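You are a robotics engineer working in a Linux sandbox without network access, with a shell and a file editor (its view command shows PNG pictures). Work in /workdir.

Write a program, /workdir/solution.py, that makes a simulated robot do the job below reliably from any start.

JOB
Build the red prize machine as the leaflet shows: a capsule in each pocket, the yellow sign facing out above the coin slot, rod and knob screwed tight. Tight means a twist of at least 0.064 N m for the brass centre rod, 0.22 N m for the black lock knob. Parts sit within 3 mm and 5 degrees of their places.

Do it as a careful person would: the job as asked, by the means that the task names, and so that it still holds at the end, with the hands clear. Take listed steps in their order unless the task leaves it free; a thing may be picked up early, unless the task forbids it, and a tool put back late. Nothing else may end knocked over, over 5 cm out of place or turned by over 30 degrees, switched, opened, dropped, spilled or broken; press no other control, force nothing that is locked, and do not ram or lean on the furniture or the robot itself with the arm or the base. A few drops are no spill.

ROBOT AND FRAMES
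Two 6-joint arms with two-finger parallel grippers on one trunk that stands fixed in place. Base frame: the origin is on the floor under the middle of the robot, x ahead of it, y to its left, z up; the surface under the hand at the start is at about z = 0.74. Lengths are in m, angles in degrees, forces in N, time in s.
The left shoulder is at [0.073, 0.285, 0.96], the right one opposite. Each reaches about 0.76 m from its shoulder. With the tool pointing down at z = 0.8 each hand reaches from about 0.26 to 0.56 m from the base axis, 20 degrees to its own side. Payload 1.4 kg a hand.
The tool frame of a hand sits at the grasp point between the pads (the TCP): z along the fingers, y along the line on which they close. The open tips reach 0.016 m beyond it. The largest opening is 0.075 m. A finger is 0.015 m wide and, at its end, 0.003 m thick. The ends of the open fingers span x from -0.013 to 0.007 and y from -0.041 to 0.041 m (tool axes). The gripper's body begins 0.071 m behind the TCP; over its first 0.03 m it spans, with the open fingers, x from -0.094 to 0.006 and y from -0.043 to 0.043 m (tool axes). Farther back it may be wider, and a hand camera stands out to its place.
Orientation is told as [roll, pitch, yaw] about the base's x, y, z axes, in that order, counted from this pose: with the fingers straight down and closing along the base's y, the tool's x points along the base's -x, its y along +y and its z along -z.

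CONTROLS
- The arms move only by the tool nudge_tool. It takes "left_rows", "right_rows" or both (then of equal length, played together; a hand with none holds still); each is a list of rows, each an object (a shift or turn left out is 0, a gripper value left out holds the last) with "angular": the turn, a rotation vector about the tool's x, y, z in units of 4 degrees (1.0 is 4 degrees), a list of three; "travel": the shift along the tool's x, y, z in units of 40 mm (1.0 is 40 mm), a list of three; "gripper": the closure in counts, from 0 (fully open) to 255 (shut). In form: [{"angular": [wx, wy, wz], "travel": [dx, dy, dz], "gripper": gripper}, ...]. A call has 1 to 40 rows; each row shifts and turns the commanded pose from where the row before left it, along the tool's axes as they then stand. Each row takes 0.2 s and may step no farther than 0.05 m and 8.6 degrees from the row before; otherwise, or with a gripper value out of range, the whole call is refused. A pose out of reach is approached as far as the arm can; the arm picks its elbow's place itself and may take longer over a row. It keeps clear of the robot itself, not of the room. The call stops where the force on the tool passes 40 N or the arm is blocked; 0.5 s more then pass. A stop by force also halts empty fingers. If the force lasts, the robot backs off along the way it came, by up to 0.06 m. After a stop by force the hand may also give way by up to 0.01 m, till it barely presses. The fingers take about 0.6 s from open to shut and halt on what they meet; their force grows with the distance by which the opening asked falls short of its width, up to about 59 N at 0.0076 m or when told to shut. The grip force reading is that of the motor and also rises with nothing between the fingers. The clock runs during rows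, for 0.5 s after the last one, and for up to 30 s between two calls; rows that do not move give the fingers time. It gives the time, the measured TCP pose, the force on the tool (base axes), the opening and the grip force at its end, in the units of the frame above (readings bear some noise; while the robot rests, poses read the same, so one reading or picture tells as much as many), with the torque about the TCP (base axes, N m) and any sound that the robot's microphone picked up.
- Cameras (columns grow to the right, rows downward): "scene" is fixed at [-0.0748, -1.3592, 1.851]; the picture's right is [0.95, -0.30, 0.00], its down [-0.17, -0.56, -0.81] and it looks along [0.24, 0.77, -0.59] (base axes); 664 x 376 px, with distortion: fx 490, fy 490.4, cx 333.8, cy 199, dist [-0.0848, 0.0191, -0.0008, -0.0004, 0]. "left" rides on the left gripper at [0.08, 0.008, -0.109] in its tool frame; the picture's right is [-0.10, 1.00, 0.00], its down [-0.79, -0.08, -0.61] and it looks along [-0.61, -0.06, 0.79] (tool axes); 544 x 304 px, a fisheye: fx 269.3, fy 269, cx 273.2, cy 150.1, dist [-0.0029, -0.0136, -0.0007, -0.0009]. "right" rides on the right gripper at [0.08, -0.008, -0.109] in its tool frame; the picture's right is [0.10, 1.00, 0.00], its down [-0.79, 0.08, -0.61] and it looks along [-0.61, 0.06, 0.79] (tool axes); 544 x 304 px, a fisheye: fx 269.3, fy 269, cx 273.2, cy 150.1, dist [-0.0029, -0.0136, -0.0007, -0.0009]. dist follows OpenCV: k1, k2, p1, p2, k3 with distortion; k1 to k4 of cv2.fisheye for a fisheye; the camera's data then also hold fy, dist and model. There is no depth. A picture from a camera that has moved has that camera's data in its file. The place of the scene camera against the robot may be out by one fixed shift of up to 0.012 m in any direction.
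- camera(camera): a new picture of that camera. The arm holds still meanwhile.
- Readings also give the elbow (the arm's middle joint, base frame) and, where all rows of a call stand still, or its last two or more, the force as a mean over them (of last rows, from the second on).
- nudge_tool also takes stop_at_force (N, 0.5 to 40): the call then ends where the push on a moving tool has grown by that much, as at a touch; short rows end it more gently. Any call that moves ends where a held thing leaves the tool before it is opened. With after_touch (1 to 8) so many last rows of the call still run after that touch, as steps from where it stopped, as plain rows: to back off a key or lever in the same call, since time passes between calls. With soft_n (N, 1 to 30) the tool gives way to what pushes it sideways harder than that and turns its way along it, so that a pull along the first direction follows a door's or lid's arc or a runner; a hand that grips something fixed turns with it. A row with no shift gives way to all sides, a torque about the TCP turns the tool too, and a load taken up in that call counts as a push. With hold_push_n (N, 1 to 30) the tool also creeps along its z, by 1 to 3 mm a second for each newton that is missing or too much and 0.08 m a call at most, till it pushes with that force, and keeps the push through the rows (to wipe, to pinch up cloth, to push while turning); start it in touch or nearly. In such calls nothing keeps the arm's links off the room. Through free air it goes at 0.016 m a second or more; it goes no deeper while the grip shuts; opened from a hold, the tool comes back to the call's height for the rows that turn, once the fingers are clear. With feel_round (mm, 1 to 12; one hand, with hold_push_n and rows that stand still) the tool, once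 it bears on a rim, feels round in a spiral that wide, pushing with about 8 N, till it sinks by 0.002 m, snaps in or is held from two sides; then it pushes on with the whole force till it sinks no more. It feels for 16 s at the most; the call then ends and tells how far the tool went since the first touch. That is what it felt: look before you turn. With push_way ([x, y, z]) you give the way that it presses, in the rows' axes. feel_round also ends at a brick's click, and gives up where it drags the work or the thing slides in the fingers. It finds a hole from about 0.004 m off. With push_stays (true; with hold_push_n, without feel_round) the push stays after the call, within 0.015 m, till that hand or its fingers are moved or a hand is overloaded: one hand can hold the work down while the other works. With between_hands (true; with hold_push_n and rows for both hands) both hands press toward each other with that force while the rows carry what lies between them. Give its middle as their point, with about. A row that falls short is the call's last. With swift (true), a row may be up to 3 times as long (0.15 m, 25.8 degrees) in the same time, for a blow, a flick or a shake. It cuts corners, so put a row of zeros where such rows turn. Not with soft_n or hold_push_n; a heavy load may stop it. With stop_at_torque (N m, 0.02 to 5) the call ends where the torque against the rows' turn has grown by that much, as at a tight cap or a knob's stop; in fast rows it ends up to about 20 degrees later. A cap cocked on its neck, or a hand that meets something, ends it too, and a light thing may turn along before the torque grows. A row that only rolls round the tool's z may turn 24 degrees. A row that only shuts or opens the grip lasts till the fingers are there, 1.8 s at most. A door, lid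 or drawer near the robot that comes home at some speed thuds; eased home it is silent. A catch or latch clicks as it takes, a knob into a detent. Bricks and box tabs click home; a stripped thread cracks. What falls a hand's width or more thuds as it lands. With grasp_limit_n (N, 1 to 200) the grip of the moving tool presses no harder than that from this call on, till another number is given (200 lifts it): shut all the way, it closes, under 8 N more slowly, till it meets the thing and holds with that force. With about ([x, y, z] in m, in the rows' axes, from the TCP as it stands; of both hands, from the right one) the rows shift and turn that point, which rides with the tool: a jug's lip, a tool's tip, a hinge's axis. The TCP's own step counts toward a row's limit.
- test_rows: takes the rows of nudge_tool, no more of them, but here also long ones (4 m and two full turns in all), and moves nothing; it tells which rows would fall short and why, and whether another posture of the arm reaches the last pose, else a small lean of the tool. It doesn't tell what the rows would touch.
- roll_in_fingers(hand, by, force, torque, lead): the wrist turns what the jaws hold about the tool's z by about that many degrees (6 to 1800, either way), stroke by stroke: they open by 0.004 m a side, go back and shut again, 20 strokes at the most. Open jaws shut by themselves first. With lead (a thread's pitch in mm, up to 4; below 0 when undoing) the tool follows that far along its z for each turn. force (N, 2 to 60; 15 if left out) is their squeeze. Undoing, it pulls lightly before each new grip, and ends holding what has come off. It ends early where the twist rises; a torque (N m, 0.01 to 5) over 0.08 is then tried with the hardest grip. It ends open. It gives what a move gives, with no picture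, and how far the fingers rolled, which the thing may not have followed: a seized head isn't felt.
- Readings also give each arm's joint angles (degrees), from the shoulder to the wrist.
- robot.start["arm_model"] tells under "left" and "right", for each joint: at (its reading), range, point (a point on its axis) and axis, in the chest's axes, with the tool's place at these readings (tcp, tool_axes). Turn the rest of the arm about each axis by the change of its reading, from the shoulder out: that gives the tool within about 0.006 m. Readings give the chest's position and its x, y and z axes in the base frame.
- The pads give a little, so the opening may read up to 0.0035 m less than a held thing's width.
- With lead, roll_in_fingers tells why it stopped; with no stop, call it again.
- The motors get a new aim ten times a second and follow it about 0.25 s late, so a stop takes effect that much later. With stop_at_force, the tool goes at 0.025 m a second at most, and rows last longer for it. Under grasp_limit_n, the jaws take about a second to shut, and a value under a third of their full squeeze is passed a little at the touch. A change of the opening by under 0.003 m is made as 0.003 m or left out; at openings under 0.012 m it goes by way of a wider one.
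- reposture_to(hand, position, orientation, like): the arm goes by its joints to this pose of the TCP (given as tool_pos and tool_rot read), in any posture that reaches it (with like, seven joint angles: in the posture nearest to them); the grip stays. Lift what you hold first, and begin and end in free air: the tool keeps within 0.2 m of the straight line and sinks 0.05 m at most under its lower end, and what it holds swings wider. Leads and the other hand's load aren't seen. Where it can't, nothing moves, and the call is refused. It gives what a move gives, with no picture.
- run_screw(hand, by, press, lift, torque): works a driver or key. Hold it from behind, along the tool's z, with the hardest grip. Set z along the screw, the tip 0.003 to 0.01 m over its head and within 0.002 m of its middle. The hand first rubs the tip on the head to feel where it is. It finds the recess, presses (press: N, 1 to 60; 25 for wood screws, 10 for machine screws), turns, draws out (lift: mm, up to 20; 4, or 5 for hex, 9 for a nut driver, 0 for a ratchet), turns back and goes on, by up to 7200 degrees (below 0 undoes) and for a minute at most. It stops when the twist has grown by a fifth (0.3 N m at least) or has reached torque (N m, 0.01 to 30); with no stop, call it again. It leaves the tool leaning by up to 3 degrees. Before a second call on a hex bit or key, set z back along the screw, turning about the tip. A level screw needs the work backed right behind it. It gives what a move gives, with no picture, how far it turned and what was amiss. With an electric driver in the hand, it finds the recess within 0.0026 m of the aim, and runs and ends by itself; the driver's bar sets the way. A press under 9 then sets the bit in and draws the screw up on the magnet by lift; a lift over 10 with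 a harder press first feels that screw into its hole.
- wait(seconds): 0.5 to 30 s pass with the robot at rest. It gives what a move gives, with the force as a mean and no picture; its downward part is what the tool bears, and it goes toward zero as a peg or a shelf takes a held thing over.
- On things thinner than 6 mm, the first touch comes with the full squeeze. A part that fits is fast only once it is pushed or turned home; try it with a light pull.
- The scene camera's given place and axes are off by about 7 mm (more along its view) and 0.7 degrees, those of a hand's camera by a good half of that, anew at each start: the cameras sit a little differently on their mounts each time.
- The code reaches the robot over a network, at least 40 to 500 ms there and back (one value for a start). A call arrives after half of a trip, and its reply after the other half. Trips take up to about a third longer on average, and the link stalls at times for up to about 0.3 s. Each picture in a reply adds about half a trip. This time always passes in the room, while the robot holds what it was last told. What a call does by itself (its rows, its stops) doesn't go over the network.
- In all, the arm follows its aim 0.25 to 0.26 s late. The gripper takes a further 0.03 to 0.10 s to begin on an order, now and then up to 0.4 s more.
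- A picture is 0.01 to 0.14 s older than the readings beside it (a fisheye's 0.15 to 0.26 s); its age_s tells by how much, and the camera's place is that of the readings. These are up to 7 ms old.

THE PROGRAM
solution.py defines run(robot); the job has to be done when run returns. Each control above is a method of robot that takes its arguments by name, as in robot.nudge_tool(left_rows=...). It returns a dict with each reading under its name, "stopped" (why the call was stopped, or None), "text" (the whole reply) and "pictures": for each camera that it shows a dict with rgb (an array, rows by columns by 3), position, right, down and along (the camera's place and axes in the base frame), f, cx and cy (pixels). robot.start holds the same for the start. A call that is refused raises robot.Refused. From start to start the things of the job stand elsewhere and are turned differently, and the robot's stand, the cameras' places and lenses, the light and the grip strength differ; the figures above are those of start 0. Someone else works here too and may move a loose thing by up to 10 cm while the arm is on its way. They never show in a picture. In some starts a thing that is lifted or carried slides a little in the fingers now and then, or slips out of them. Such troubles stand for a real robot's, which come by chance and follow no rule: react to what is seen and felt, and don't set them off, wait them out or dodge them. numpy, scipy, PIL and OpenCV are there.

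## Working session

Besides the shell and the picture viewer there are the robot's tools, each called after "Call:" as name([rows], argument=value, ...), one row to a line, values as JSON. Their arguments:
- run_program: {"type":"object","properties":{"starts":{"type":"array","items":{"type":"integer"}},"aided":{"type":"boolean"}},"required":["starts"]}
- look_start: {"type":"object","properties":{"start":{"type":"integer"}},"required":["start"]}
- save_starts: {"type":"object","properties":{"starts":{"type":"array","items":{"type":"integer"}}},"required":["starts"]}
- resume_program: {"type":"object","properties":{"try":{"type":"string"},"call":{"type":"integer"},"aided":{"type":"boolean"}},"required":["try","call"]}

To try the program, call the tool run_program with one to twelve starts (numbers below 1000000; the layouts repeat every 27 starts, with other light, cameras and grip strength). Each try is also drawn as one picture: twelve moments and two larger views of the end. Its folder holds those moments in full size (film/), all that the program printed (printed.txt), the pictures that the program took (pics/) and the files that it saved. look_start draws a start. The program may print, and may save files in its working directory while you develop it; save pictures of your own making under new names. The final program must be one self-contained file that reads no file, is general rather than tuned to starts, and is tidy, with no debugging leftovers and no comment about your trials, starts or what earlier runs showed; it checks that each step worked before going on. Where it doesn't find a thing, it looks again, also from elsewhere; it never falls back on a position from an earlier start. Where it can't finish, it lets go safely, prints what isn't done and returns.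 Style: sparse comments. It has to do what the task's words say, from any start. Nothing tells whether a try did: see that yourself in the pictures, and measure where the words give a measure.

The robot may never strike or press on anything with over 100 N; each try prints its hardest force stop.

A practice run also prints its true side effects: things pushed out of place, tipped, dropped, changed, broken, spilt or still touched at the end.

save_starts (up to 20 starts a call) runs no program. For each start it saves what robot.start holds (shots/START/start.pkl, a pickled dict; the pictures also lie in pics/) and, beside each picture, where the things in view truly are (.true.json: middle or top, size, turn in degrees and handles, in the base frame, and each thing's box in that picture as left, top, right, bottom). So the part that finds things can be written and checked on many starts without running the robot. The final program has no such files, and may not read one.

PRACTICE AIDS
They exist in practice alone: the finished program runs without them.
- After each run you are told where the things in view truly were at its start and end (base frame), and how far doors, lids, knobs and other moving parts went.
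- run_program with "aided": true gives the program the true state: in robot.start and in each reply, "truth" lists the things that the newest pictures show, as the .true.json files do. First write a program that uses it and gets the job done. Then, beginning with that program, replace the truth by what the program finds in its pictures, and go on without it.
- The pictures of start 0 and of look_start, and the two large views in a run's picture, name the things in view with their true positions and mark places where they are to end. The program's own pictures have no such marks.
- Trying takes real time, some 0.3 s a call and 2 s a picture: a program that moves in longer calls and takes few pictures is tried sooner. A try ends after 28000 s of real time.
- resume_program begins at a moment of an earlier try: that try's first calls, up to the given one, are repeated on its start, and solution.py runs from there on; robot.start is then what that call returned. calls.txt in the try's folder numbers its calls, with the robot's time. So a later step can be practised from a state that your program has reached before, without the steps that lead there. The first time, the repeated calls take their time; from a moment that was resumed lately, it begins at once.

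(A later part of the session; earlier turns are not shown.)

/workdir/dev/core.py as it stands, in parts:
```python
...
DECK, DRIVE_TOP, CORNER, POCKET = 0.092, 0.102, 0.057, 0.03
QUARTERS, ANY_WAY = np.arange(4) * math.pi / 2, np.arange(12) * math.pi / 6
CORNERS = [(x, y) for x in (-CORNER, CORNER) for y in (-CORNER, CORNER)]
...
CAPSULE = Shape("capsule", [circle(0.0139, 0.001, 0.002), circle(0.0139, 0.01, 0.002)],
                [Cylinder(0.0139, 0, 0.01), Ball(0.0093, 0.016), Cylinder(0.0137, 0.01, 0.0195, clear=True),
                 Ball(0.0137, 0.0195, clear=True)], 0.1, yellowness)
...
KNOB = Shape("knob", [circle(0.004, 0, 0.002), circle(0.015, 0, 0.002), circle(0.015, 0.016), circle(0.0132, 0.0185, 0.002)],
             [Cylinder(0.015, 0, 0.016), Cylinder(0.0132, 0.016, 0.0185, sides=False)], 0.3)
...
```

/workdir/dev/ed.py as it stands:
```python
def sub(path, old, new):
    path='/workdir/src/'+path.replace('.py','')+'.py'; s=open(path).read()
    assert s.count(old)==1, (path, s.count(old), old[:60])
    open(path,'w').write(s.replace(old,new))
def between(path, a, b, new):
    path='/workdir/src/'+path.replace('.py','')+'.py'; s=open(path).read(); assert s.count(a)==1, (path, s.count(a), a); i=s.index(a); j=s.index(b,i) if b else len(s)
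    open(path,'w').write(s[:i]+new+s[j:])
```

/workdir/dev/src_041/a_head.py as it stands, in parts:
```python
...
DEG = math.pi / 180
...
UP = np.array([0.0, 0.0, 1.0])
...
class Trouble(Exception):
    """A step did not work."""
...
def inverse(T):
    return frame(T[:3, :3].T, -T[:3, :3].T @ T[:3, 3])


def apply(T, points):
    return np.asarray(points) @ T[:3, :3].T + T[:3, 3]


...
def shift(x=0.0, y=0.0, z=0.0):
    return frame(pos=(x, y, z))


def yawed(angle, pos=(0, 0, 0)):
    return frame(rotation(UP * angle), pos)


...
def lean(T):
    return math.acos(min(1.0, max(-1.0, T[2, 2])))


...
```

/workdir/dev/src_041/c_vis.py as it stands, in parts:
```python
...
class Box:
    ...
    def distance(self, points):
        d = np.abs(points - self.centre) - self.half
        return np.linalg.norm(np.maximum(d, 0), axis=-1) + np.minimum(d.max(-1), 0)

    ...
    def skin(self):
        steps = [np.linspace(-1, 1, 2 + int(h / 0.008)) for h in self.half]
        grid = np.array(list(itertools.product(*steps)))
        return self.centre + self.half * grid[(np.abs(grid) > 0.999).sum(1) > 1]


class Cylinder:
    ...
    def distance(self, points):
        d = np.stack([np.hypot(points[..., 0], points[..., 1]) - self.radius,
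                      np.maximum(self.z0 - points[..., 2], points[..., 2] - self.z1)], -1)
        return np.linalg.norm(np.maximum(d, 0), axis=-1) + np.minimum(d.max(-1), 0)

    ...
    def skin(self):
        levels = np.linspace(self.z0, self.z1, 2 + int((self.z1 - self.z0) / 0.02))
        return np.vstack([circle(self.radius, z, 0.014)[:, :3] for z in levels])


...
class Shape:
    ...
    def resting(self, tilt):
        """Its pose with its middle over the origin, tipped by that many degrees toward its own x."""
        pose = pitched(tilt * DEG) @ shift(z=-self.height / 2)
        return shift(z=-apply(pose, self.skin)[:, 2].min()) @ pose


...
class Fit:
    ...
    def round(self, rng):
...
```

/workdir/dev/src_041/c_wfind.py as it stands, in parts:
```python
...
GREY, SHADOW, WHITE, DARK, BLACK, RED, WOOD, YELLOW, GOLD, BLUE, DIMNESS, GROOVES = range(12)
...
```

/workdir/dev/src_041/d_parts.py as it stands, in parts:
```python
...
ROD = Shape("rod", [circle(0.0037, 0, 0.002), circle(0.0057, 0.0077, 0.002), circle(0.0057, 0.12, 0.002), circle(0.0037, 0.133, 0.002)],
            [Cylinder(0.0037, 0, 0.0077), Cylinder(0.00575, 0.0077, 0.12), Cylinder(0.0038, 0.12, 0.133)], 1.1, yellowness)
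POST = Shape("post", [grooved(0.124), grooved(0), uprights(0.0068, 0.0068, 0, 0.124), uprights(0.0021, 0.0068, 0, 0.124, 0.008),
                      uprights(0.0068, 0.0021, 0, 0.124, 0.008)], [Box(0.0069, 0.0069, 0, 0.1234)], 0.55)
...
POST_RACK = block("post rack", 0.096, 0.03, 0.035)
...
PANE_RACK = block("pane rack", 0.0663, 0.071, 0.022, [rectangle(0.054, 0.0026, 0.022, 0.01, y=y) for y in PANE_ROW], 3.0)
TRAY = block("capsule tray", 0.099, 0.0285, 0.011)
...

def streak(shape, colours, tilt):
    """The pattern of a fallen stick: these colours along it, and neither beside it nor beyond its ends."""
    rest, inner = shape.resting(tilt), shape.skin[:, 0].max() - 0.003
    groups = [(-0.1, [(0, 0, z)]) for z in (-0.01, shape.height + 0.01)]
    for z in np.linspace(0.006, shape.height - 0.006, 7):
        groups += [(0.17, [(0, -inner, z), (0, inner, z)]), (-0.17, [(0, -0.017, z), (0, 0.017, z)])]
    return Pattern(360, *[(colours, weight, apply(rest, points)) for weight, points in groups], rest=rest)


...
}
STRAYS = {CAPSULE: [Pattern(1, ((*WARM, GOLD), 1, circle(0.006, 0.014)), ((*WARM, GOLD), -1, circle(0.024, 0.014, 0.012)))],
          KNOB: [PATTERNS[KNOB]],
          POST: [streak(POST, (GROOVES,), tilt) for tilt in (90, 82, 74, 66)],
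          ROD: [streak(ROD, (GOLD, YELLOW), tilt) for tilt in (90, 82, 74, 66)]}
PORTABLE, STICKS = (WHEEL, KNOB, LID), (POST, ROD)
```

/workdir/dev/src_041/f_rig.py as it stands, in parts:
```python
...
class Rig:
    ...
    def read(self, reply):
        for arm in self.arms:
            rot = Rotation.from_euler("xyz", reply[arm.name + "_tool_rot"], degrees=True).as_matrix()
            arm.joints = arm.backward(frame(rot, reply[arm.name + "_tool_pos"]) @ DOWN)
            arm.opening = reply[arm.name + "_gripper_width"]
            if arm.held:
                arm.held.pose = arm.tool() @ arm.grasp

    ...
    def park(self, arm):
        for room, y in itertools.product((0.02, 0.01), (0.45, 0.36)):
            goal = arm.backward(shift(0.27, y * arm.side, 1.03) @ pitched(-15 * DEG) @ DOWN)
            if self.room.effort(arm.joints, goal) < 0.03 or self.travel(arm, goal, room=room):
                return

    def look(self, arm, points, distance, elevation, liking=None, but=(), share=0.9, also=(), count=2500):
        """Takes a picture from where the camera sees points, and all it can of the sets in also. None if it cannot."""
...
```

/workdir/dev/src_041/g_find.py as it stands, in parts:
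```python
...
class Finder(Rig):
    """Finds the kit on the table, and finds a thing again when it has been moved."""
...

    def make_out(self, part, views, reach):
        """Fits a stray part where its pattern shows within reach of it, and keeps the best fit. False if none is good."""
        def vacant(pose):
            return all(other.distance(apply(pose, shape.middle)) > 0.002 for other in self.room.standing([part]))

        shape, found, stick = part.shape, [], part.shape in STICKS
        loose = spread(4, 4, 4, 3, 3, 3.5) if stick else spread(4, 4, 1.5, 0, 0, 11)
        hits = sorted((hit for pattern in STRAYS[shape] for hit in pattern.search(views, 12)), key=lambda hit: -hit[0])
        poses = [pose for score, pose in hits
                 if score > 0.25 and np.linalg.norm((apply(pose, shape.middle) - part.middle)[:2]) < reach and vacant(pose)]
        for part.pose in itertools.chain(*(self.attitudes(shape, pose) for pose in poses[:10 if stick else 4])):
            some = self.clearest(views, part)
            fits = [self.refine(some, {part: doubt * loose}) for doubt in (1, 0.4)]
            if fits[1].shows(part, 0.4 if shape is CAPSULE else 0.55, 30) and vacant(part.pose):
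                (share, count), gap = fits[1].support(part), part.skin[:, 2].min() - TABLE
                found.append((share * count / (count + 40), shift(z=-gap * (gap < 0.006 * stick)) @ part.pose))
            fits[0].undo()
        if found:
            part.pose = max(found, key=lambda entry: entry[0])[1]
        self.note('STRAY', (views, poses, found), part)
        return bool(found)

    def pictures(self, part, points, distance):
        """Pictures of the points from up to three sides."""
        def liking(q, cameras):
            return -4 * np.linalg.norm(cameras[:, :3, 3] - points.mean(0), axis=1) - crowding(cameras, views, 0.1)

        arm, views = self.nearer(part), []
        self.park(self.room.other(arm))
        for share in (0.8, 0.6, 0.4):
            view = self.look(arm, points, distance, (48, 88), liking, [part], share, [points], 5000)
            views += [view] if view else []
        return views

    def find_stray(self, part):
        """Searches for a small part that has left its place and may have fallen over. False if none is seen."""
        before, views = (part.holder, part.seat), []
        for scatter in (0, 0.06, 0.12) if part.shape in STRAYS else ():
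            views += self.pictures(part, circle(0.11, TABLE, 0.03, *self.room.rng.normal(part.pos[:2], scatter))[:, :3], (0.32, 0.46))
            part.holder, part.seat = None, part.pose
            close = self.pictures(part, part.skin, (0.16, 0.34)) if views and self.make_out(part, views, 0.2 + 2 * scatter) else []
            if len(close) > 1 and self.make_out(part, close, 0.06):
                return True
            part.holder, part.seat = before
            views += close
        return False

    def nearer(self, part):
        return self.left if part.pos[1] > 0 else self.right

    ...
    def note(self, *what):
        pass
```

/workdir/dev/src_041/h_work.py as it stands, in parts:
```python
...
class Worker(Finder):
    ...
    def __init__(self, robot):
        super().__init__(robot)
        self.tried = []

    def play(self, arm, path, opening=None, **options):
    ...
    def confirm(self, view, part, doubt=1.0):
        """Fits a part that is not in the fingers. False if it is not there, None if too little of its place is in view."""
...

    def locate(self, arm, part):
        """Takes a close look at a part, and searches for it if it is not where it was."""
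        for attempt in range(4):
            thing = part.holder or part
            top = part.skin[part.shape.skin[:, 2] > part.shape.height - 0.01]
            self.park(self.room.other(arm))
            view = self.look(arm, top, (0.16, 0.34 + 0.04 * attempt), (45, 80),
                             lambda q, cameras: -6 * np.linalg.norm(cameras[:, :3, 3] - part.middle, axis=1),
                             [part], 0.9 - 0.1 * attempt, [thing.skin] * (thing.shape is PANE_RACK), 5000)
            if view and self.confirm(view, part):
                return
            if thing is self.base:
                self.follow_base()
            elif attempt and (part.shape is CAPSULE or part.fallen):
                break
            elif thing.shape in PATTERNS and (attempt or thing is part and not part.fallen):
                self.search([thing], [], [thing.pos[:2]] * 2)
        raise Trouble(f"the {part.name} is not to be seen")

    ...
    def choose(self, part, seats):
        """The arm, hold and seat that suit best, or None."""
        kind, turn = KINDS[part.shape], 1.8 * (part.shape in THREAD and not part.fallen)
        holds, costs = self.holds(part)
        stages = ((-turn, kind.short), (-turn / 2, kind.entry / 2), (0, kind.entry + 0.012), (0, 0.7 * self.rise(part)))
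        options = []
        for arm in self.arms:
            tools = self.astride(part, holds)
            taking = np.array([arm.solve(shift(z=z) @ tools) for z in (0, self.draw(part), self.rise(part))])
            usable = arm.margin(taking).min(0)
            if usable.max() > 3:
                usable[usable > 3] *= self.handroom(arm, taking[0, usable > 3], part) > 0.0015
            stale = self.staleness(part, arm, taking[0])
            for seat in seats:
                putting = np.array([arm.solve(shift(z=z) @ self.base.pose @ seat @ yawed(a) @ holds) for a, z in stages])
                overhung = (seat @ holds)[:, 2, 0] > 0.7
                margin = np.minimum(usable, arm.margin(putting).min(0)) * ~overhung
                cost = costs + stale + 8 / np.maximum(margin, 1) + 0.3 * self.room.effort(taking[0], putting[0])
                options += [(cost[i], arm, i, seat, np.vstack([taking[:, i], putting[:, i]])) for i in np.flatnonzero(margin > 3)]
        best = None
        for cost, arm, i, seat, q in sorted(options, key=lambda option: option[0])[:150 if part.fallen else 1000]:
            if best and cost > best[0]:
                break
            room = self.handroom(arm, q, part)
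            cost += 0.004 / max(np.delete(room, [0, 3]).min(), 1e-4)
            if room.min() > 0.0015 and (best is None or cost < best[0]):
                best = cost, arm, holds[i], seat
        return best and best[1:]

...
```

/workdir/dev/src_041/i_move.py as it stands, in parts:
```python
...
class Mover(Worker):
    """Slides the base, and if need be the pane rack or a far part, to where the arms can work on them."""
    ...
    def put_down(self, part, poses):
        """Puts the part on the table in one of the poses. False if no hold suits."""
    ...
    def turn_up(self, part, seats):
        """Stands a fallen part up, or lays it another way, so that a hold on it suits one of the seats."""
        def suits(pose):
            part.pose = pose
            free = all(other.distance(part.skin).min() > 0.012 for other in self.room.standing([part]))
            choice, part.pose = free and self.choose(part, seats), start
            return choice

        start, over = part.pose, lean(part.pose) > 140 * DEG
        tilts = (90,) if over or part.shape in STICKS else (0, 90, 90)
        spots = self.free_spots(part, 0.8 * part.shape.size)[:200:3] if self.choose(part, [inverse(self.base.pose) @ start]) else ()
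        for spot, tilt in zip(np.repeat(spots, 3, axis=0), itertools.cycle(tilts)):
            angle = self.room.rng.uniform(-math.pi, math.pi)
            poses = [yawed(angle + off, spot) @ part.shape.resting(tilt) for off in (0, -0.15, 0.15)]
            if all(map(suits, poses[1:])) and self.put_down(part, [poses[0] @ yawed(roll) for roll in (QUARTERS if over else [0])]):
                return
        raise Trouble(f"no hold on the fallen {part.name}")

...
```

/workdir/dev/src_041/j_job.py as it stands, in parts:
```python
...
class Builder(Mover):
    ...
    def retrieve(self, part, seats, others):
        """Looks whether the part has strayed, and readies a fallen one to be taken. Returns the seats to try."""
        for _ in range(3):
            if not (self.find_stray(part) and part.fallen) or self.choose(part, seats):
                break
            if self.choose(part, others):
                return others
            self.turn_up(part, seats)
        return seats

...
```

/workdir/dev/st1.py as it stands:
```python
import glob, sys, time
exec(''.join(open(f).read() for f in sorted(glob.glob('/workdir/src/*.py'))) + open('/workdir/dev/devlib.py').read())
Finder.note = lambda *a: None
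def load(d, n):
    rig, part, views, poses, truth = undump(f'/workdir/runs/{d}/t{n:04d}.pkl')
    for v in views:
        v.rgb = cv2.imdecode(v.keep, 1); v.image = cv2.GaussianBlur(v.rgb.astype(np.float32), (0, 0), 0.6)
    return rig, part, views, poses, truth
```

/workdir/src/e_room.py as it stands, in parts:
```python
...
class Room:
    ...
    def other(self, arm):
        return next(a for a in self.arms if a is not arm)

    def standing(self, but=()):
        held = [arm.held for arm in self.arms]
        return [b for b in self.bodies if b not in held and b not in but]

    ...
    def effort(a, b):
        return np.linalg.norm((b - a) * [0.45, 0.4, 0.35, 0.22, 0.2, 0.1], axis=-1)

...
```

View /workdir/start0/pics/000_scene.png

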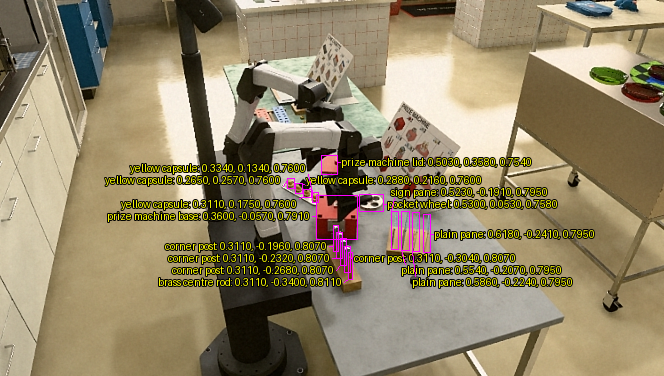

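```bash
cd /workdir; python3 - <<'E'
exec(open('/workdir/dev/ed.py').read())
sub('h_work.py','        self.tried = []\n','        self.tried, self.barred = [], {arm: [] for arm in self.arms}\n')
sub('h_work.py','''            self.park(self.room.other(arm))
        raise Trouble(f"no way for the {arm.name} arm")''','''            self.park(self.room.other(arm))
        self.barred[arm].append(goal)
        raise Trouble(f"no way for the {arm.name} arm")''')
sub('h_work.py','''                overhung = (seat @ holds)[:, 2, 0] > 0.7
                margin = np.minimum(usable, arm.margin(putting).min(0)) * ~overhung
''','''                margin = np.minimum(usable, arm.margin(putting).min(0))
                if part.fallen:
                    margin *= (seat @ holds)[:, 2, 0] < 0.7
                    for q in self.barred[arm]:
                        margin *= self.room.effort(np.vstack([taking, putting]), q).min(0) > 0.12
''')
between('h_work.py','    def locate(self, arm, part):','            if thing is self.base:','''    def peer(self, arm, part, attempt=0):
        """Takes a close look at a part. True if it is where it should be."""
        thing, top = part.holder or part, part.skin[part.shape.skin[:, 2] > part.shape.height - 0.01]
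        self.park(self.room.other(arm))
        view = self.look(arm, top, (0.16, 0.34 + 0.04 * attempt), (45, 80),
                         lambda q, cameras: -6 * np.linalg.norm(cameras[:, :3, 3] - part.middle, axis=1),
                         [part], 0.9 - 0.1 * attempt, [thing.skin] * (thing.shape is PANE_RACK), 5000)
        return view and self.confirm(view, part)

    def locate(self, arm, part):
        """Makes sure of a part's place, and searches for it if it is not where it was."""
        thing = part.holder or part
        for attempt in range(4):
            if self.peer(arm, part, attempt):
                return
''')
sub('g_find.py','for scatter in (0, 0.06, 0.12) if part.shape in STRAYS else ():','for scatter in (0, 0.06, 0.12):')
sub('j_job.py','''Returns the seats to try."""
''','''Returns the seats to try."""
        if part.shape not in STRAYS or part.holder and part.holder.shape is not TRAY and self.peer(self.nearer(part), part):
            return seats
''')
sub('d_parts.py','''def streak(shape, colours, tilt):''','''def streak(shape, colours, tilt, z):''')
sub('d_parts.py','''rest, inner = shape.resting(tilt),''','''rest, inner = shift(z=z) @ shape.resting(tilt),''')
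sub('d_parts.py','''STRAYS = {''','''LIES = [(90, 0), (82, 0), (74, 0), (66, 0), (90, POST_RACK.height)]
STRAYS = {''')
sub('d_parts.py','[streak(POST, (GROOVES,), tilt) for tilt in (90, 82, 74, 66)]','[streak(POST, (GROOVES,), *lie) for lie in LIES]')
sub('d_parts.py','[streak(ROD, (GOLD, YELLOW), tilt) for tilt in (90, 82, 74, 66)]','[streak(ROD, (GOLD, YELLOW), *lie) for lie in LIES]')
E
cat > dev/k4.py <<'E'
exec(open('/workdir/dev/st1.py').read())
import re
FOUND=[]
Finder.note=lambda s,tag,fit=None,*a: FOUND.append(fit[2]) if tag=='STRAY' else None
for d in sys.argv[1:]:
    seen=set()
    for f in sorted(glob.glob(f'/workdir/runs/{d}/t*.pkl')):
        n=int(f[-8:-4]); rig,part,views,poses,truth=load(d,n)
        if part.shape not in STICKS: continue
        c=[t for t in truth if ('corner post' if part.shape is POST else 'rod') in t['name'] and (t['tilt']>12)]
        key=tuple(tuple(np.round(t['centre'],2)) for t in c)
        close=np.mean([np.linalg.norm(v.eye-part.middle) for v in views])<0.3
        if (key,close) in seen: continue
        seen.add((key,close))
        t0=time.time(); ok=rig.make_out(part,views,0.06 if close else 0.25)
        best=sorted(FOUND[-1],key=lambda e:-e[0])[:3]
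        def err(p): return min([np.linalg.norm(apply(p,part.shape.middle)-t['centre']) for t in c]+[9])*1e3
        print(d[-3:],n,part.name,'close' if close else 'far',len(views),[(round(t['centre'][2],3),t['tilt']) for t in c],' '.join('%.2f@%.0f/%.0f'%(s,lean(p)/DEG,err(p)) for s,p in best),'%.0fs'%(time.time()-t0),flush=True)
E
(OMP_NUM_THREADS=1 timeout 500 python3 dev/k4.py 041_start203 041_start204 041_start206 > /tmp/a.txt 2>&1 & OMP_NUM_THREADS=1 timeout 500 python3 dev/k4.py 041_start208 041_start220 041_start223 > /tmp/b.txt 2>&1; wait); cat /tmp/a.txt /tmp/b.txt
```

```text
203 444 rod far 3 [(0.746, 90)] 0.67@90/6 0.59@87/13 0.56@88/20 3s
203 450 rod close 3 [(0.746, 90)] 0.66@91/13 0.62@90/16 0.51@91/26 3s
203 474 rod far 2 [(0.746, 90)] 0.71@91/11 0.65@113/29 0.63@65/30 2s
203 480 rod close 3 [(0.746, 90)] 0.70@91/10 0.70@91/10 0.68@91/10 3s
203 695 post far 3 [(0.747, 90)] 0.74@89/12 0.72@90/12 0.71@91/13 3s
203 701 post close 3 [(0.747, 90)] 0.76@90/13 0.75@90/13 0.75@90/13 3s
203 726 post far 3 [(0.747, 90)] 0.58@98/162 0.57@83/160 0.56@91/160 3s
203 732 post close 3 [(0.747, 90)] 0.52@90/180 0.51@90/181 0.49@90/141 3s
203 867 post far 3 [] 0.54@91/9000 0.53@90/9000 2s
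203 873 post close 3 []  2s
204 438 rod far 3 [(0.746, 90)] 0.73@89/5 0.70@88/3 0.68@90/4 3s
204 446 rod close 3 [(0.746, 90)] 0.69@90/5 0.69@90/5 0.61@90/5 3s
204 697 post far 2 [(0.747, 90)] 0.70@90/8 0.70@90/7 0.70@90/9 2s
204 703 post close 3 [(0.747, 90)] 0.78@90/7 0.78@90/7 0.78@90/7 3s
204 785 post far 3 [(0.747, 90)] 0.74@90/15 0.73@90/15 0.73@90/15 3s
204 791 post close 3 [(0.747, 90)] 0.76@90/15 0.75@89/14 0.75@90/16 3s
204 883 post far 2 [(0.783, 90), (0.87, 180)] 0.70@91/7 0.69@89/8 0.62@91/25 2s
204 887 post close 2 [(0.783, 90), (0.87, 180)] 0.82@90/9 0.81@90/10 0.70@90/31 2s
204 904 post close 3 [(0.783, 90)]  3s
204 933 post far 10 [(0.783, 90)] 0.82@89/8 0.80@90/8 0.65@90/30 5s
206 439 rod far 3 [(0.746, 90)] 0.63@91/7 0.57@87/9 0.57@87/9 3s
206 445 rod close 3 [(0.746, 90)] 0.71@89/6 0.71@89/6 0.60@91/6 3s
206 636 post far 3 [(0.836, 22)] 0.49@74/216 0.49@106/216 0.48@81/232 2s
206 642 post close 3 [(0.836, 22)] 0.51@90/165 3s
206 815 post far 3 [(0.747, 90), (0.747, 90)] 0.77@91/7 0.77@91/6 0.75@89/6 3s
206 821 post close 3 [(0.747, 90), (0.747, 90)] 0.86@90/6 0.85@90/6 0.82@89/6 3s
208 842 rod far 3 [] 0.54@113/9000 0.38@114/9000 0.38@69/9000 3s
208 848 rod close 3 [] 0.48@88/9000 0.40@89/9000 0.37@91/9000 3s
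208 1008 post far 3 [(0.747, 90)] 0.77@90/3 0.77@90/4 0.77@90/4 3s
208 1014 post close 3 [(0.747, 90)] 0.74@90/5 0.74@89/6 0.74@91/5 3s
208 1040 post far 3 [(0.747, 90)] 0.59@91/119 0.59@96/112 0.59@89/118 3s
208 1046 post close 3 [(0.747, 90)] 0.56@95/112 0.55@90/116 0.55@90/118 3s
208 1154 post far 2 [(0.747, 90), (0.87, 180)] 0.72@90/198 0.72@90/198 0.61@71/22 2s
208 1160 post close 3 [(0.747, 90), (0.87, 180)] 0.85@90/6 0.84@90/6 0.82@91/6 4s
220 538 rod far 2 [(0.746, 90)] 0.66@91/5 0.66@90/2 0.64@91/2 2s
220 544 rod close 3 [(0.746, 90)] 0.76@90/3 0.68@91/3 0.64@90/3 3s
220 805 post far 3 [(0.783, 90)] 0.82@90/3 0.81@90/2 0.68@90/17 3s
220 811 post close 3 [(0.783, 90)]  2s
220 931 post far 2 [(0.747, 90), (0.783, 90)] 0.73@90/3 0.73@90/2 0.65@91/5 2s
220 937 post close 3 [(0.747, 90), (0.783, 90)] 0.77@90/4 0.77@90/4 0.77@90/5 3s
223 340 rod far 3 [(0.746, 90)] 0.72@90/8 0.70@90/8 0.66@88/8 3s
223 346 rod close 3 [(0.746, 90)] 0.73@90/10 0.72@90/10 0.67@89/9 3s
223 540 post far 2 [(0.747, 90)] 0.82@84/12 0.82@89/9 0.81@90/9 2s
223 548 post close 3 [(0.747, 90)] 0.77@90/10 0.77@90/10 0.77@90/10 3s
223 602 post far 1 [(0.747, 90), (0.747, 90)] 0.58@68/24 0.58@112/24 0.57@90/40 2s
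223 608 post close 3 [(0.747, 90), (0.747, 90)] 0.80@90/9 0.80@90/9 0.79@90/9 3s
223 628 post far 2 [(0.747, 90), (0.747, 90)] 0.71@90/9 0.69@90/9 0.69@90/9 2s
223 634 post close 3 [(0.747, 90), (0.747, 90)] 0.75@90/9 0.75@90/10 0.75@90/10 3s
```

```bash
cd /workdir; show(){ awk -v a=$2 -v b=$3 '{ if (match($0,/#[0-9]+/)) { n=substr($0,RSTART+1,RLENGTH-1)+0; if (n>=a && n<=b) print } }' runs/$1/log.txt | grep -v " low \| spot \| slip \| holder \| wide " | cut -c1-120; }; show 041_start203 688 770; echo; show 041_start208 1000 1075; echo; show 041_start204 690 880 | grep -v "stray\|confirm"; echo; grep -h "FAIL\|DONE" runs/041_start2*/log.txt | grep -v capsule | tr '\n' ';'
```

```text
#689 trouble the post slipped out of the fingers
#695 stray 10 [0.74@89 0.72@90 0.71@91 0.70@88 0.61@113] post 0.80/166 0.78/160 0.83/117 err 1.2 1.8 -1.0 tilt 90
#701 stray 9 [0.76@90 0.75@90 0.75@90 0.75@90 0.61@90] post 0.78/160 0.77/140 0.87/178 err 2.2 1.5 -0.4 tilt 90
#703 confirm post 0.70/87 err 2.0 2.2 -0.4 tilt 90
#703 fetch post right tilt 120
#706 confirm post 0.94/94 err 2.3 2.1 -0.4 tilt 90
#726 stray 41 [0.58@98 0.57@83 0.56@91 0.55@90 0.53@64] post 0.64/117 0.66/91 0.61/75
#732 stray 8 [0.52@90 0.51@90 0.49@90] post 0.68/124 0.49/99 0.55/113
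#732 trouble no hold on the fallen post
#738 stray 29 [0.58@89 0.58@91 0.53@91 0.53@92 0.51@95] post 0.65/90 0.57/116 0.69/142
#745 stray 15 []
#752 stray 40 [0.84@90 0.82@87 0.79@89 0.77@79 0.76@90] post 0.97/119 0.90/188 0.84/125 0.89/200 err -1.4 0.3 -0.4 tilt 
#759 stray 7 [0.76@90 0.76@90 0.74@90 0.69@89 0.54@101] post 0.91/186 0.81/165 0.73/152 err -1.1 0.2 -0.1 tilt 90
#761 confirm post 0.95/63 err 0.6 -0.5 -0.1 tilt 90
#761 fetch post left tilt 80
#765 confirm post 0.92/139 err 0.2 -1.0 -0.1 tilt 90

#1000 DROP post tilt 15
#1002 trouble the post slipped out of the fingers
#1008 stray 35 [0.77@90 0.77@90 0.77@90 0.77@90 0.61@78] post 0.97/185 0.80/163 0.74/136 err -3.3 -4.0 -0.2 tilt 90
#1014 stray 15 [0.74@90 0.74@89 0.74@91 0.73@90 0.63@91] post 0.90/187 0.66/130 0.86/158 err -3.5 -2.1 -0.5 tilt 90
#1016 confirm post 0.86/133 err -3.8 -0.6 -0.5 tilt 90
#1016 fetch post right tilt 60
#1020 confirm post 0.95/109 err -3.9 -1.3 -0.5 tilt 90
#1040 stray 33 [0.59@91 0.59@96 0.59@89 0.58@104 0.57@81] post 0.69/143 0.66/135 0.56/119
#1046 stray 12 [0.56@95 0.55@90 0.55@90 0.55@89 0.55@94] post 0.57/117 0.65/120 0.54/97
#1046 trouble no hold on the fallen post
#1052 stray 41 [0.59@90 0.58@84 0.58@90 0.56@93 0.55@88] post 0.68/141 0.66/108 0.65/129
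#1058 stray 13 [0.49@91] post 0.56/114 0.49/93 0.58/106
#1058 trouble no hold on the fallen post
#1064 stray 34 [0.68@90 0.68@90 0.58@91 0.57@91 0.56@90] post 0.85/172 0.60/123 0.80/132 err -0.6 -3.4 0.0 tilt 90
#1070 stray 7 [0.78@90 0.78@90 0.77@90 0.77@90 0.59@99] post 0.89/174 0.88/159 0.76/157 err 0.1 -3.0 -0.1 tilt 90
#1072 confirm post 0.76/149 err -0.9 -1.6 -0.1 tilt 90
#1072 fetch post right tilt 40

#691 DROP post tilt 19
#693 trouble the post slipped out of the fingers
#706 fetch post right tilt 80
  #711 nudge_tool right hand out of reach, approached as far as the arm can: row 3 (row 3: the arm would meet the robot'
  #712 nudge_tool right hand out of reach, approached as far as the arm can: row 1 (row 1: the arm would meet the robot'
  #713 nudge_tool right hand out of reach, approached as far as the arm can: row 1 (row 1: the arm would meet the robot'
  #714 nudge_tool right hand out of reach, approached as far as the arm can: row 1 (row 1: the arm would meet the robot'
  #715 nudge_tool right hand out of reach, approached as far as the arm can: row 1 (row 1: the arm would meet the robot'
#719 trouble the fingers missed the post
#732 fetch post left tilt 110
  #736 nudge_tool left hand out of reach, approached as far as the arm can: row 9 (row 9: the arm would meet the robot's
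  #737 nudge_tool left hand out of reach, approached as far as the arm can: row 1 (row 1: the arm would meet the robot's
  #738 nudge_tool left hand out of reach, approached as far as the arm can: row 1 (row 1: the arm would meet the robot's
  #739 nudge_tool left hand out of reach, approached as far as the arm can: row 1 (row 1: the arm would meet the robot's
  #740 nudge_tool left hand out of reach, approached as far as the arm can: row 1 (row 1: the arm would meet the robot's
#745 trouble the fingers missed the post
#761 fetch post left tilt 90
#793 fetch post left tilt 70
#808 hover post 0.84/79 0.86/124 0.9 -0.4 49.6 0.1 0.2 0.4 err -0.6 -0.4 -1.3 tilt 180
#814 hover post 0.78/72 0.87/122 -0.0 -0.7 27.1 -0.2 0.3 -0.6 err -0.4 -0.4 -1.8 tilt 180
#820 hover post 0.84/78 0.92/132 -1.3 2.9 45.5 0.8 0.1 0.7 err 0.3 1.0 -0.2 tilt 179
#824 hover post 0.82/77 0.89/124 0.1 0.0 28.0 -0.0 0.1 0.0 err -0.5 0.1 0.3 tilt 180
#832 inspect post 0.86/83 0.88/107 0.6 0.4 0.1 0.1 -0.1 -1.4 err -0.1 0.3 0.2 tilt 180
#832 DONE post
#835 fetch post right tilt 30
#849 hover post 0.99/89 0.80/69 0.7 1.1 57.8 0.6 -0.6 -0.2 err 0.5 -0.5 -1.5 tilt 1
#854 hover post 0.93/96 0.82/67 0.7 -0.9 27.3 -0.4 -0.1 -0.3 err 0.1 0.5 -1.0 tilt 0
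#857 hover post 0.97/100 0.85/71 -0.1 0.5 27.1 0.2 -0.1 -0.2 err 0.3 0.3 -0.8 tilt 0
#865 inspect post 0.96/140 0.75/125 0.0 -0.0 0.4 0.1 0.1 -0.4 err 0.5 0.8 -0.1 tilt 0
#865 DONE post
#868 fetch post right tilt 20
#877 DROP post tilt 11
#879 trouble the post slipped out of the fingers

#645 DONE rod;#675 DONE post;#812 DONE post;#848 DONE post;#982 FAIL post: the fingers missed the post;#1181 DONE knob;#587 DONE rod;#679 DONE post;#832 DONE post;#865 DONE post;#1000 FAIL post: no hold on the fallen post;#1230 DONE knob;#581 DONE rod;#616 DONE post;#753 FAIL post: the post is not to be seen;#859 DONE post;#891 DONE post;#981 FAIL knob: no hold on the fallen knob;#945 FAIL rod: the rod is not to be seen;#987 DONE post;#1099 DONE post;#1137 DONE post;#1186 FAIL post: no hold on the fallen post;#1411 FAIL knob: no hold on the knob brings it to its place;#751 DONE rod;#786 DONE post;#910 FAIL post: the post is not to be seen;#1084 DONE post;#1120 DONE post;#1217 FAIL knob: no hold on the fallen knob;#493 DONE rod;#523 DONE post;#580 FAIL post: no hold on the fallen post;#662 DONE post;#697 DONE post;#948 FAIL knob: the knob is not to be seen;
```

```bash
cd /workdir; python3 - <<'E'
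exec(open('/workdir/dev/ed.py').read())
sub('g_find.py','''    def make_out(self, part, views, reach):
        """Fits a stray part where its pattern shows within reach of it, and keeps the best fit. False if none is good."""''',
'''    def make_out(self, part, views, reach):
        """Fits a stray part where its pattern shows within reach of it. Keeps the best fit and returns its merit, or 0."""''')
sub('g_find.py','''        if found:
            part.pose = max(found, key=lambda entry: entry[0])[1]
        self.note('STRAY', (views, poses, found), part)
        return bool(found)
''','''        merit, part.pose = max(found, key=lambda entry: entry[0], default=(0, part.pose))
        self.note('STRAY', (views, poses, found), part)
        return merit
''')
sub('g_find.py','if len(close) > 1 and self.make_out(part, close, 0.06):','if len(close) > 1 and self.make_out(part, close, 0.06) > (0.61 if part.shape in STICKS else 0.36):')
E
grep -h "no hold on the" runs/041_start2*/log.txt /dev/null -H | grep FAIL | cut -c1-120; echo; grep -h " stray " runs/041_start2*/log.txt | grep "capsule\|knob" | awk '{print}' | python3 -c "
import sys,re
for l in sys.stdin:
    m=re.match(r'#(\d+) stray (\d+) \[(\S+)@(\d+).*\] (\w+) .*?(err (\S+) (\S+) (\S+) tilt (\d+))?$',l.strip())
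    if m and m[2]=='1': print(m[5][0],m[3],m[4],'%.0f'%((float(m[7])**2+float(m[8])**2)**.5) if m[6] else 'X',m[10],end=' | ')
"
```

```text
runs/041_start204/log.txt:#1000 FAIL post: no hold on the fallen post
runs/041_start206/log.txt:#981 FAIL knob: no hold on the fallen knob
runs/041_start208/log.txt:#343 FAIL capsule: no hold on the capsule brings it to its place
runs/041_start208/log.txt:#1186 FAIL post: no hold on the fallen post
runs/041_start208/log.txt:#1411 FAIL knob: no hold on the knob brings it to its place
runs/041_start220/log.txt:#1217 FAIL knob: no hold on the fallen knob
runs/041_start223/log.txt:#580 FAIL post: no hold on the fallen post

c 0.34 90 19 96 | c 0.34 90 10 96 | c 0.44 90 15 96 | c 0.30 180 10 96 | c 0.42 180 12 96 | c 0.31 90 11 96 | c 0.36 90 9 96 | c 0.33 90 8 96 | c 0.59 90 5 96 | k 0.76 0 X None | k 0.70 0 X None | c 0.44 0 3 13 | c 0.48 0 6 0 | c 0.56 90 3 96 | c 0.65 90 2 96 | c 0.55 90 3 96 | c 0.43 0 2 0 | c 0.56 0 5 0 | k 0.54 180 X None | c 0.49 90 2 96 | c 0.50 90 3 96 | c 0.57 90 3 96 | c 0.53 90 4 96 | c 0.52 90 4 96 | c 0.58 90 6 96 | c 0.54 90 5 96 | c 0.52 90 4 96 | c 0.54 90 6 96 | c 0.52 90 6 96 | c 0.48 90 6 96 | c 0.47 90 5 96 | k 0.80 0 6 0 | k 0.78 0 X None | k 0.77 0 3 0 | k 0.80 0 5 0 | k 0.82 0 4 0 | c 0.59 90 3 96 | c 0.55 90 4 96 | c 0.49 0 2 0 | c 0.49 90 1 96 | c 0.34 90 2 96 | c 0.49 90 3 96 | c 0.56 90 1 96 | c 0.51 90 2 96 | c 0.40 0 2 0 | c 0.45 0 2 0 | c 0.54 90 4 96 | c 0.43 90 4 96 | c 0.51 90 5 96 | c 0.52 90 3 96 | k 0.79 0 X None | k 0.85 180 X None | k 0.77 180 X None | k 0.85 180 X None | k 0.79 180 X None | k 0.84 180 X None | k 0.76 180 X None | c 0.59 90 1 96 | c 0.60 0 2 0 | c 0.50 0 3 0 | 
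```

```bash
cd /workdir; python3 - <<'E'
exec(open('/workdir/dev/ed.py').read())
sub('g_find.py','(0.61 if part.shape in STICKS else 0.36)','(0.36 if part.shape is CAPSULE else 0.61)')
E
grep -h "stray\|trouble\|fetch\|DROP" runs/041_start206/log.txt | tail -12 | cut -c1-100;  grep -h "stray\|trouble\|fetch\|DROP" runs/041_start220/log.txt | tail -4 | cut -c1-100; grep -h "stray\|trouble\|fetch\|DROP\|rake" runs/041_start208/log.txt | tail -8 | cut -c1-100; grep -h "stray\|trouble\|fetch\|DROP\|rake" runs/041_start223/log.txt | grep "#5[3-8]" | cut -c1-100; sed -n '/^class Shape/,/^class View/p' src/c_vis.py | head -130
```

```text
#945 stray 11 [0.65@180 0.56@0] knob 0.65/56 0.87/74 0.79/76
#951 stray 3 [0.61@180 0.54@0] knob 0.73/70 0.78/57 0.70/55
#951 trouble no hold on the fallen knob
#955 stray 7 [0.60@180 0.52@0 0.40@90 0.40@90 0.40@90] knob 0.81/58 0.79/47
#961 stray 1 [0.54@180 0.48@0] knob 0.66/56 0.69/42 0.71/49
#961 trouble no hold on the fallen knob
#965 stray 10 [0.53@0 0.46@90 0.41@90 0.31@90] knob 0.75/59 0.74/36
#971 stray 4 [0.59@180 0.54@0] knob 0.72/68 0.76/64
#971 trouble no hold on the fallen knob
#975 stray 9 [0.63@180 0.59@0 0.43@90 0.43@90 0.42@90] knob 0.77/72 0.83/72
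#981 stray 3 [0.53@180 0.53@0] knob 0.64/58 0.69/58 0.68/39
#981 trouble no hold on the fallen knob
#1205 trouble no hold on the fallen knob
#1211 stray 1 [0.84@180 0.76@0 0.50@90 0.47@90 0.45@90] knob 0.97/84 0.96/95 0.97/94
#1217 stray 1 [0.76@180 0.69@0 0.47@90] knob 0.82/70 0.89/87 0.95/82
#1217 trouble no hold on the fallen knob
#1369 rake tilt 62 count 0
#1372 trouble no hold on the knob brings it to its place
#1378 stray 2 [0.78@0 0.56@180 0.52@90 0.52@90 0.50@90] knob 0.89/96 0.89/94 0.89/95 err -1.4 -5.7 -
#1384 stray 1 [0.82@0 0.66@180 0.48@90 0.47@90 0.47@90] knob 0.93/100 0.97/103 0.90/95 err -1.3 -4.2
#1391 rake tilt 62 count 0
#1399 rake tilt 64 count 0
#1408 rake tilt 62 count 0
#1411 trouble no hold on the knob brings it to its place
#534 DROP post tilt 9
#536 trouble the post slipped out of the fingers
#540 stray 29 [0.82@84 0.82@89 0.81@90 0.81@96 0.70@82] post 0.90/169 0.94/154 err 0.1 -2.1 -7.4 til
#548 stray 16 [0.77@90 0.77@90 0.77@90 0.58@85 0.55@90] post 0.82/148 0.88/175 0.79/106 err -0.4 -1.
#548 trouble no hold on the fallen post
#554 stray 22 [0.67@90 0.66@90 0.58@83 0.57@103 0.56@96] post 0.78/156 0.73/74 0.70/105 err -0.2 -0.
#560 stray 14 [0.78@90 0.78@90 0.78@90 0.78@90 0.58@89] post 0.95/176 0.78/160 0.79/164 err -1.0 -0.
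#560 trouble no hold on the fallen post
#564 stray 36 [0.69@91 0.68@89 0.64@93 0.61@92 0.60@85] post 0.70/143 0.83/137 err 1.8 -1.1 -1.3 til
#570 stray 13 [0.83@90 0.83@90 0.76@90 0.71@89 0.66@89] post 0.97/172 0.88/162 0.85/176 err 0.2 -0.9
#570 trouble no hold on the fallen post
#574 stray 17 [0.80@90 0.79@90 0.71@81 0.70@83 0.69@95] post 0.79/143 0.98/201 err 0.6 -5.8 -0.5 til
#580 stray 15 [0.76@90 0.76@90 0.62@89 0.59@91 0.57@90] post 0.91/173 0.81/168 0.73/66 err -0.1 -2.5
#580 trouble no hold on the fallen post
#588 fetch post right tilt 30
class Shape:
    """Edges that show in pictures, and solids that hide them and must not be hit.
    With a tint, the edges of its opaque solids count only next to that colour; edges fainter than grain hardly count."""

    def __init__(self, name, edges, solids, weight=0.0, tint=None, grain=2.0):
        self.name, self.edges, self.solids = name, np.vstack(edges), solids
        self.weight, self.tint, self.grain = weight, tint, grain
        self.skin = np.vstack([solid.skin() for solid in solids])
        self.middle = (self.skin.min(0) + self.skin.max(0)) / 2
        self.size = np.linalg.norm(self.skin - self.middle, axis=1).max()
        self.height = self.skin[:, 2].max()
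        rim = np.unique((self.skin * [1, 1, 0]).round(3), axis=0)
        self.foot = np.vstack([rim, 0.6 * rim[::3], 0.25 * rim[::8]])

    def resting(self, tilt):
        """Its pose with its middle over the origin, tipped by that many degrees toward its own x."""
        pose = pitched(tilt * DEG) @ shift(z=-self.height / 2)
        return shift(z=-apply(pose, self.skin)[:, 2].min()) @ pose


class Body:
    """A thing on the table, or one that rides in a holder; seat is its pose there, slot the first one."""

    def __init__(self, shape, seat=None, holder=None):
        self.name, self.shape, self.holder = shape.name, shape, holder
        self.seat = self.slot = seat

    @property
    def pose(self):
        return self.holder.pose @ self.seat if self.holder else self.seat

    @pose.setter
    def pose(self, pose):
        self.seat = inverse(self.holder.pose) @ pose if self.holder else pose

    @property
    def pos(self):
        return self.pose[:3, 3]

    @property
    def middle(self):
        return apply(self.pose, self.shape.middle)

    @property
    def skin(self):
        return apply(self.pose, self.shape.skin)

    @property
    def fallen(self):
        return lean(self.pose) > 40 * DEG

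    def distance(self, points):
        local = apply(inverse(self.pose), points)
        return np.min([solid.distance(local) for solid in self.shape.solids], axis=0)

    def hides(self, eye, points, grow):
        back = inverse(self.pose)
        eye, points = apply(back, eye), apply(back, points)
        hidden = np.zeros(len(points), bool)
        for solid in self.shape.solids:
            if not solid.clear:
                hidden |= solid.hides(eye, points, grow)
            elif isinstance(solid, Box) and abs(unit(eye - solid.centre)[1]) < 0.15:
                hidden |= solid.hides(eye, points, 0.0007)  # seen edge on, a pane is a mirror
        return hidden


# ---------------------------------------------------------------- pictures

class View:
```

```bash
cd /workdir; cat > dev/k5.py <<'E'
exec(open('/workdir/dev/st1.py').read())
Mover.put_down=lambda s,part,poses: bool(s.choose(part,[inverse(s.base.pose)@p for p in poses])) and not print('  put at',poses[0][:3,3],'lean %.0f'%(lean(poses[0])/DEG))
SEATS={KNOB:[yawed(a, UP * (DECK + 0.13)) for a in ANY_WAY],POST:[yawed(a, (x, y, DECK - 0.024)) for x, y in CORNERS for a in QUARTERS],CAPSULE:[yawed(a) @ yawed(b, (POCKET, 0, DECK)) for a in QUARTERS for b in ANY_WAY]}
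for a in sys.argv[1:]:
    s,n=a.split(':'); rig,part,views,poses,truth=load('041_start'+s,int(n)); rig.barred={a:[] for a in rig.arms}
    seats=rig.vacant(SEATS[part.shape],part.shape)
    near=sorted((o.distance(part.skin).min(),o.name) for o in rig.room.standing([part]))[0]
    t0=time.time(); c=rig.choose(part,[inverse(rig.base.pose)@part.pose])
    print(a,part.name,part.middle,'lean %.0f'%(lean(part.pose)/DEG),'wall %.3f'%rig.room.wall,near,'any hold',bool(c),[ (t['centre'],t['tilt']) for t in truth if part.name in t['name'] and t['tilt']>20])
    try: rig.turn_up(part,seats)
    except Trouble as t: print('  ',t)
    print('  %.1f s'%(time.time()-t0),flush=True)
E
grep -h "stray\|trouble" runs/041_start216/log.txt | tail -5 | cut -c1-100; OMP_NUM_THREADS=1 timeout 400 python3 dev/k5.py 206:951 220:1217 223:548 208:1160
```

```text
#312 stray 1 [0.49@90 0.49@90 0.39@90 0.34@0] capsule 0.63/68 0.61/74 0.51/64 err 0.8 0.3 -0.9 tilt 
#320 stray 3 [0.50@90 0.50@90] capsule 0.68/80 0.56/72 0.51/60 err 0.7 1.4 -0.9 tilt 96
#320 trouble no hold on the fallen capsule
#326 stray 1 [0.34@90 0.32@90] capsule 0.53/55 0.22/25 0.64/66 err 1.5 1.0 -1.0 tilt 96
#332 stray 2 [0.56@90 0.52@90 0.51@90] capsule 0.71/73 0.69/87 0.57/67 err 0.3 0.7 -1.2 tilt 96
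206:951 knob [ 0.39 -0.26  0.75] lean 180 wall 0.767 (np.float64(0.0015225013771534568), 'post rack') any hold False []
   no hold on the fallen knob
  0.4 s
220:1217 knob [ 0.7  -0.11  0.75] lean 180 wall 0.658 (np.float64(0.08804515534728675), 'pane rack') any hold False []
   no hold on the fallen knob
  0.0 s
223:548 post [ 0.3  -0.2   0.75] lean 90 wall 0.734 (np.float64(0.003832123180084329), 'post rack') any hold False [([0.311, -0.199, 0.747], 90)]
   no hold on the fallen post
  0.2 s
208:1160 post [ 0.36 -0.14  0.75] lean 90 wall 0.663 (np.float64(0.01563102143533869), 'base') any hold False [([0.36, -0.146, 0.747], 90), ([0.404, -0.111, 0.87], 180)]
   no hold on the fallen post
  0.2 s
```

```bash
cd /workdir; python3 - <<'E'
exec(open('/workdir/dev/ed.py').read())
sub('i_move.py','''            poses = [yawed(angle + off, spot) @ part.shape.resting(tilt) for off in (0, -0.15, 0.15)]
            if all(map(suits, poses[1:])) and self.put_down(part, [poses[0] @ yawed(roll) for roll in (QUARTERS if over else [0])]):
                return
''','''            pose, *askew = (yawed(angle + off, spot) @ part.shape.resting(tilt) for off in (0, -0.15, 0.15))
            poses = [pose @ yawed(roll) for roll in (QUARTERS if over else [0])]
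            if self.choose(part, inverse(self.base.pose) @ poses) and all(map(suits, askew)) and self.put_down(part, poses):
                return
''')
sub('i_move.py','[:200:3]','[:150:3]')
E
OMP_NUM_THREADS=1 timeout 500 python3 dev/k5.py 216:320 208:372 203:201 203:701 208:1014
```

```text
216:320 capsule [0.22 0.2  0.75] lean 90 wall 0.707 (np.float64(0.031809198104413745), 'capsule tray') any hold True [([0.213, 0.197, 0.753], 96)]
   no hold on the fallen capsule
  85.7 s
208:372 capsule [0.35 0.34 0.75] lean 90 wall 0.663 (np.float64(0.004857223708471077), 'capsule tray') any hold True [([0.351, 0.331, 0.753], 96), ([0.381, 0.176, 0.753], 96)]
  put at [0.31 0.39 0.75] lean 90
  2.7 s
203:201 capsule [0.18 0.12 0.76] lean 90 wall 0.596 (np.float64(0.06396596680569337), 'capsule tray') any hold True [([0.183, 0.117, 0.753], 96)]
  put at [0.25 0.03 0.75] lean 90
  2.7 s
203:701 post [ 0.38 -0.3   0.75] lean 90 wall 0.596 (np.float64(0.0046529919870154784), 'pane rack') any hold True [([0.39, -0.303, 0.747], 90)]
  put at [ 0.51 -0.    0.75] lean 90
  1.8 s
208:1014 post [ 0.4  -0.35  0.75] lean 90 wall 0.663 (np.float64(0.01800516167668421), 'pane rack') any hold True [([0.398, -0.351, 0.747], 90)]
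  put at [ 0.61 -0.05  0.75] lean 90
  3.8 s
```

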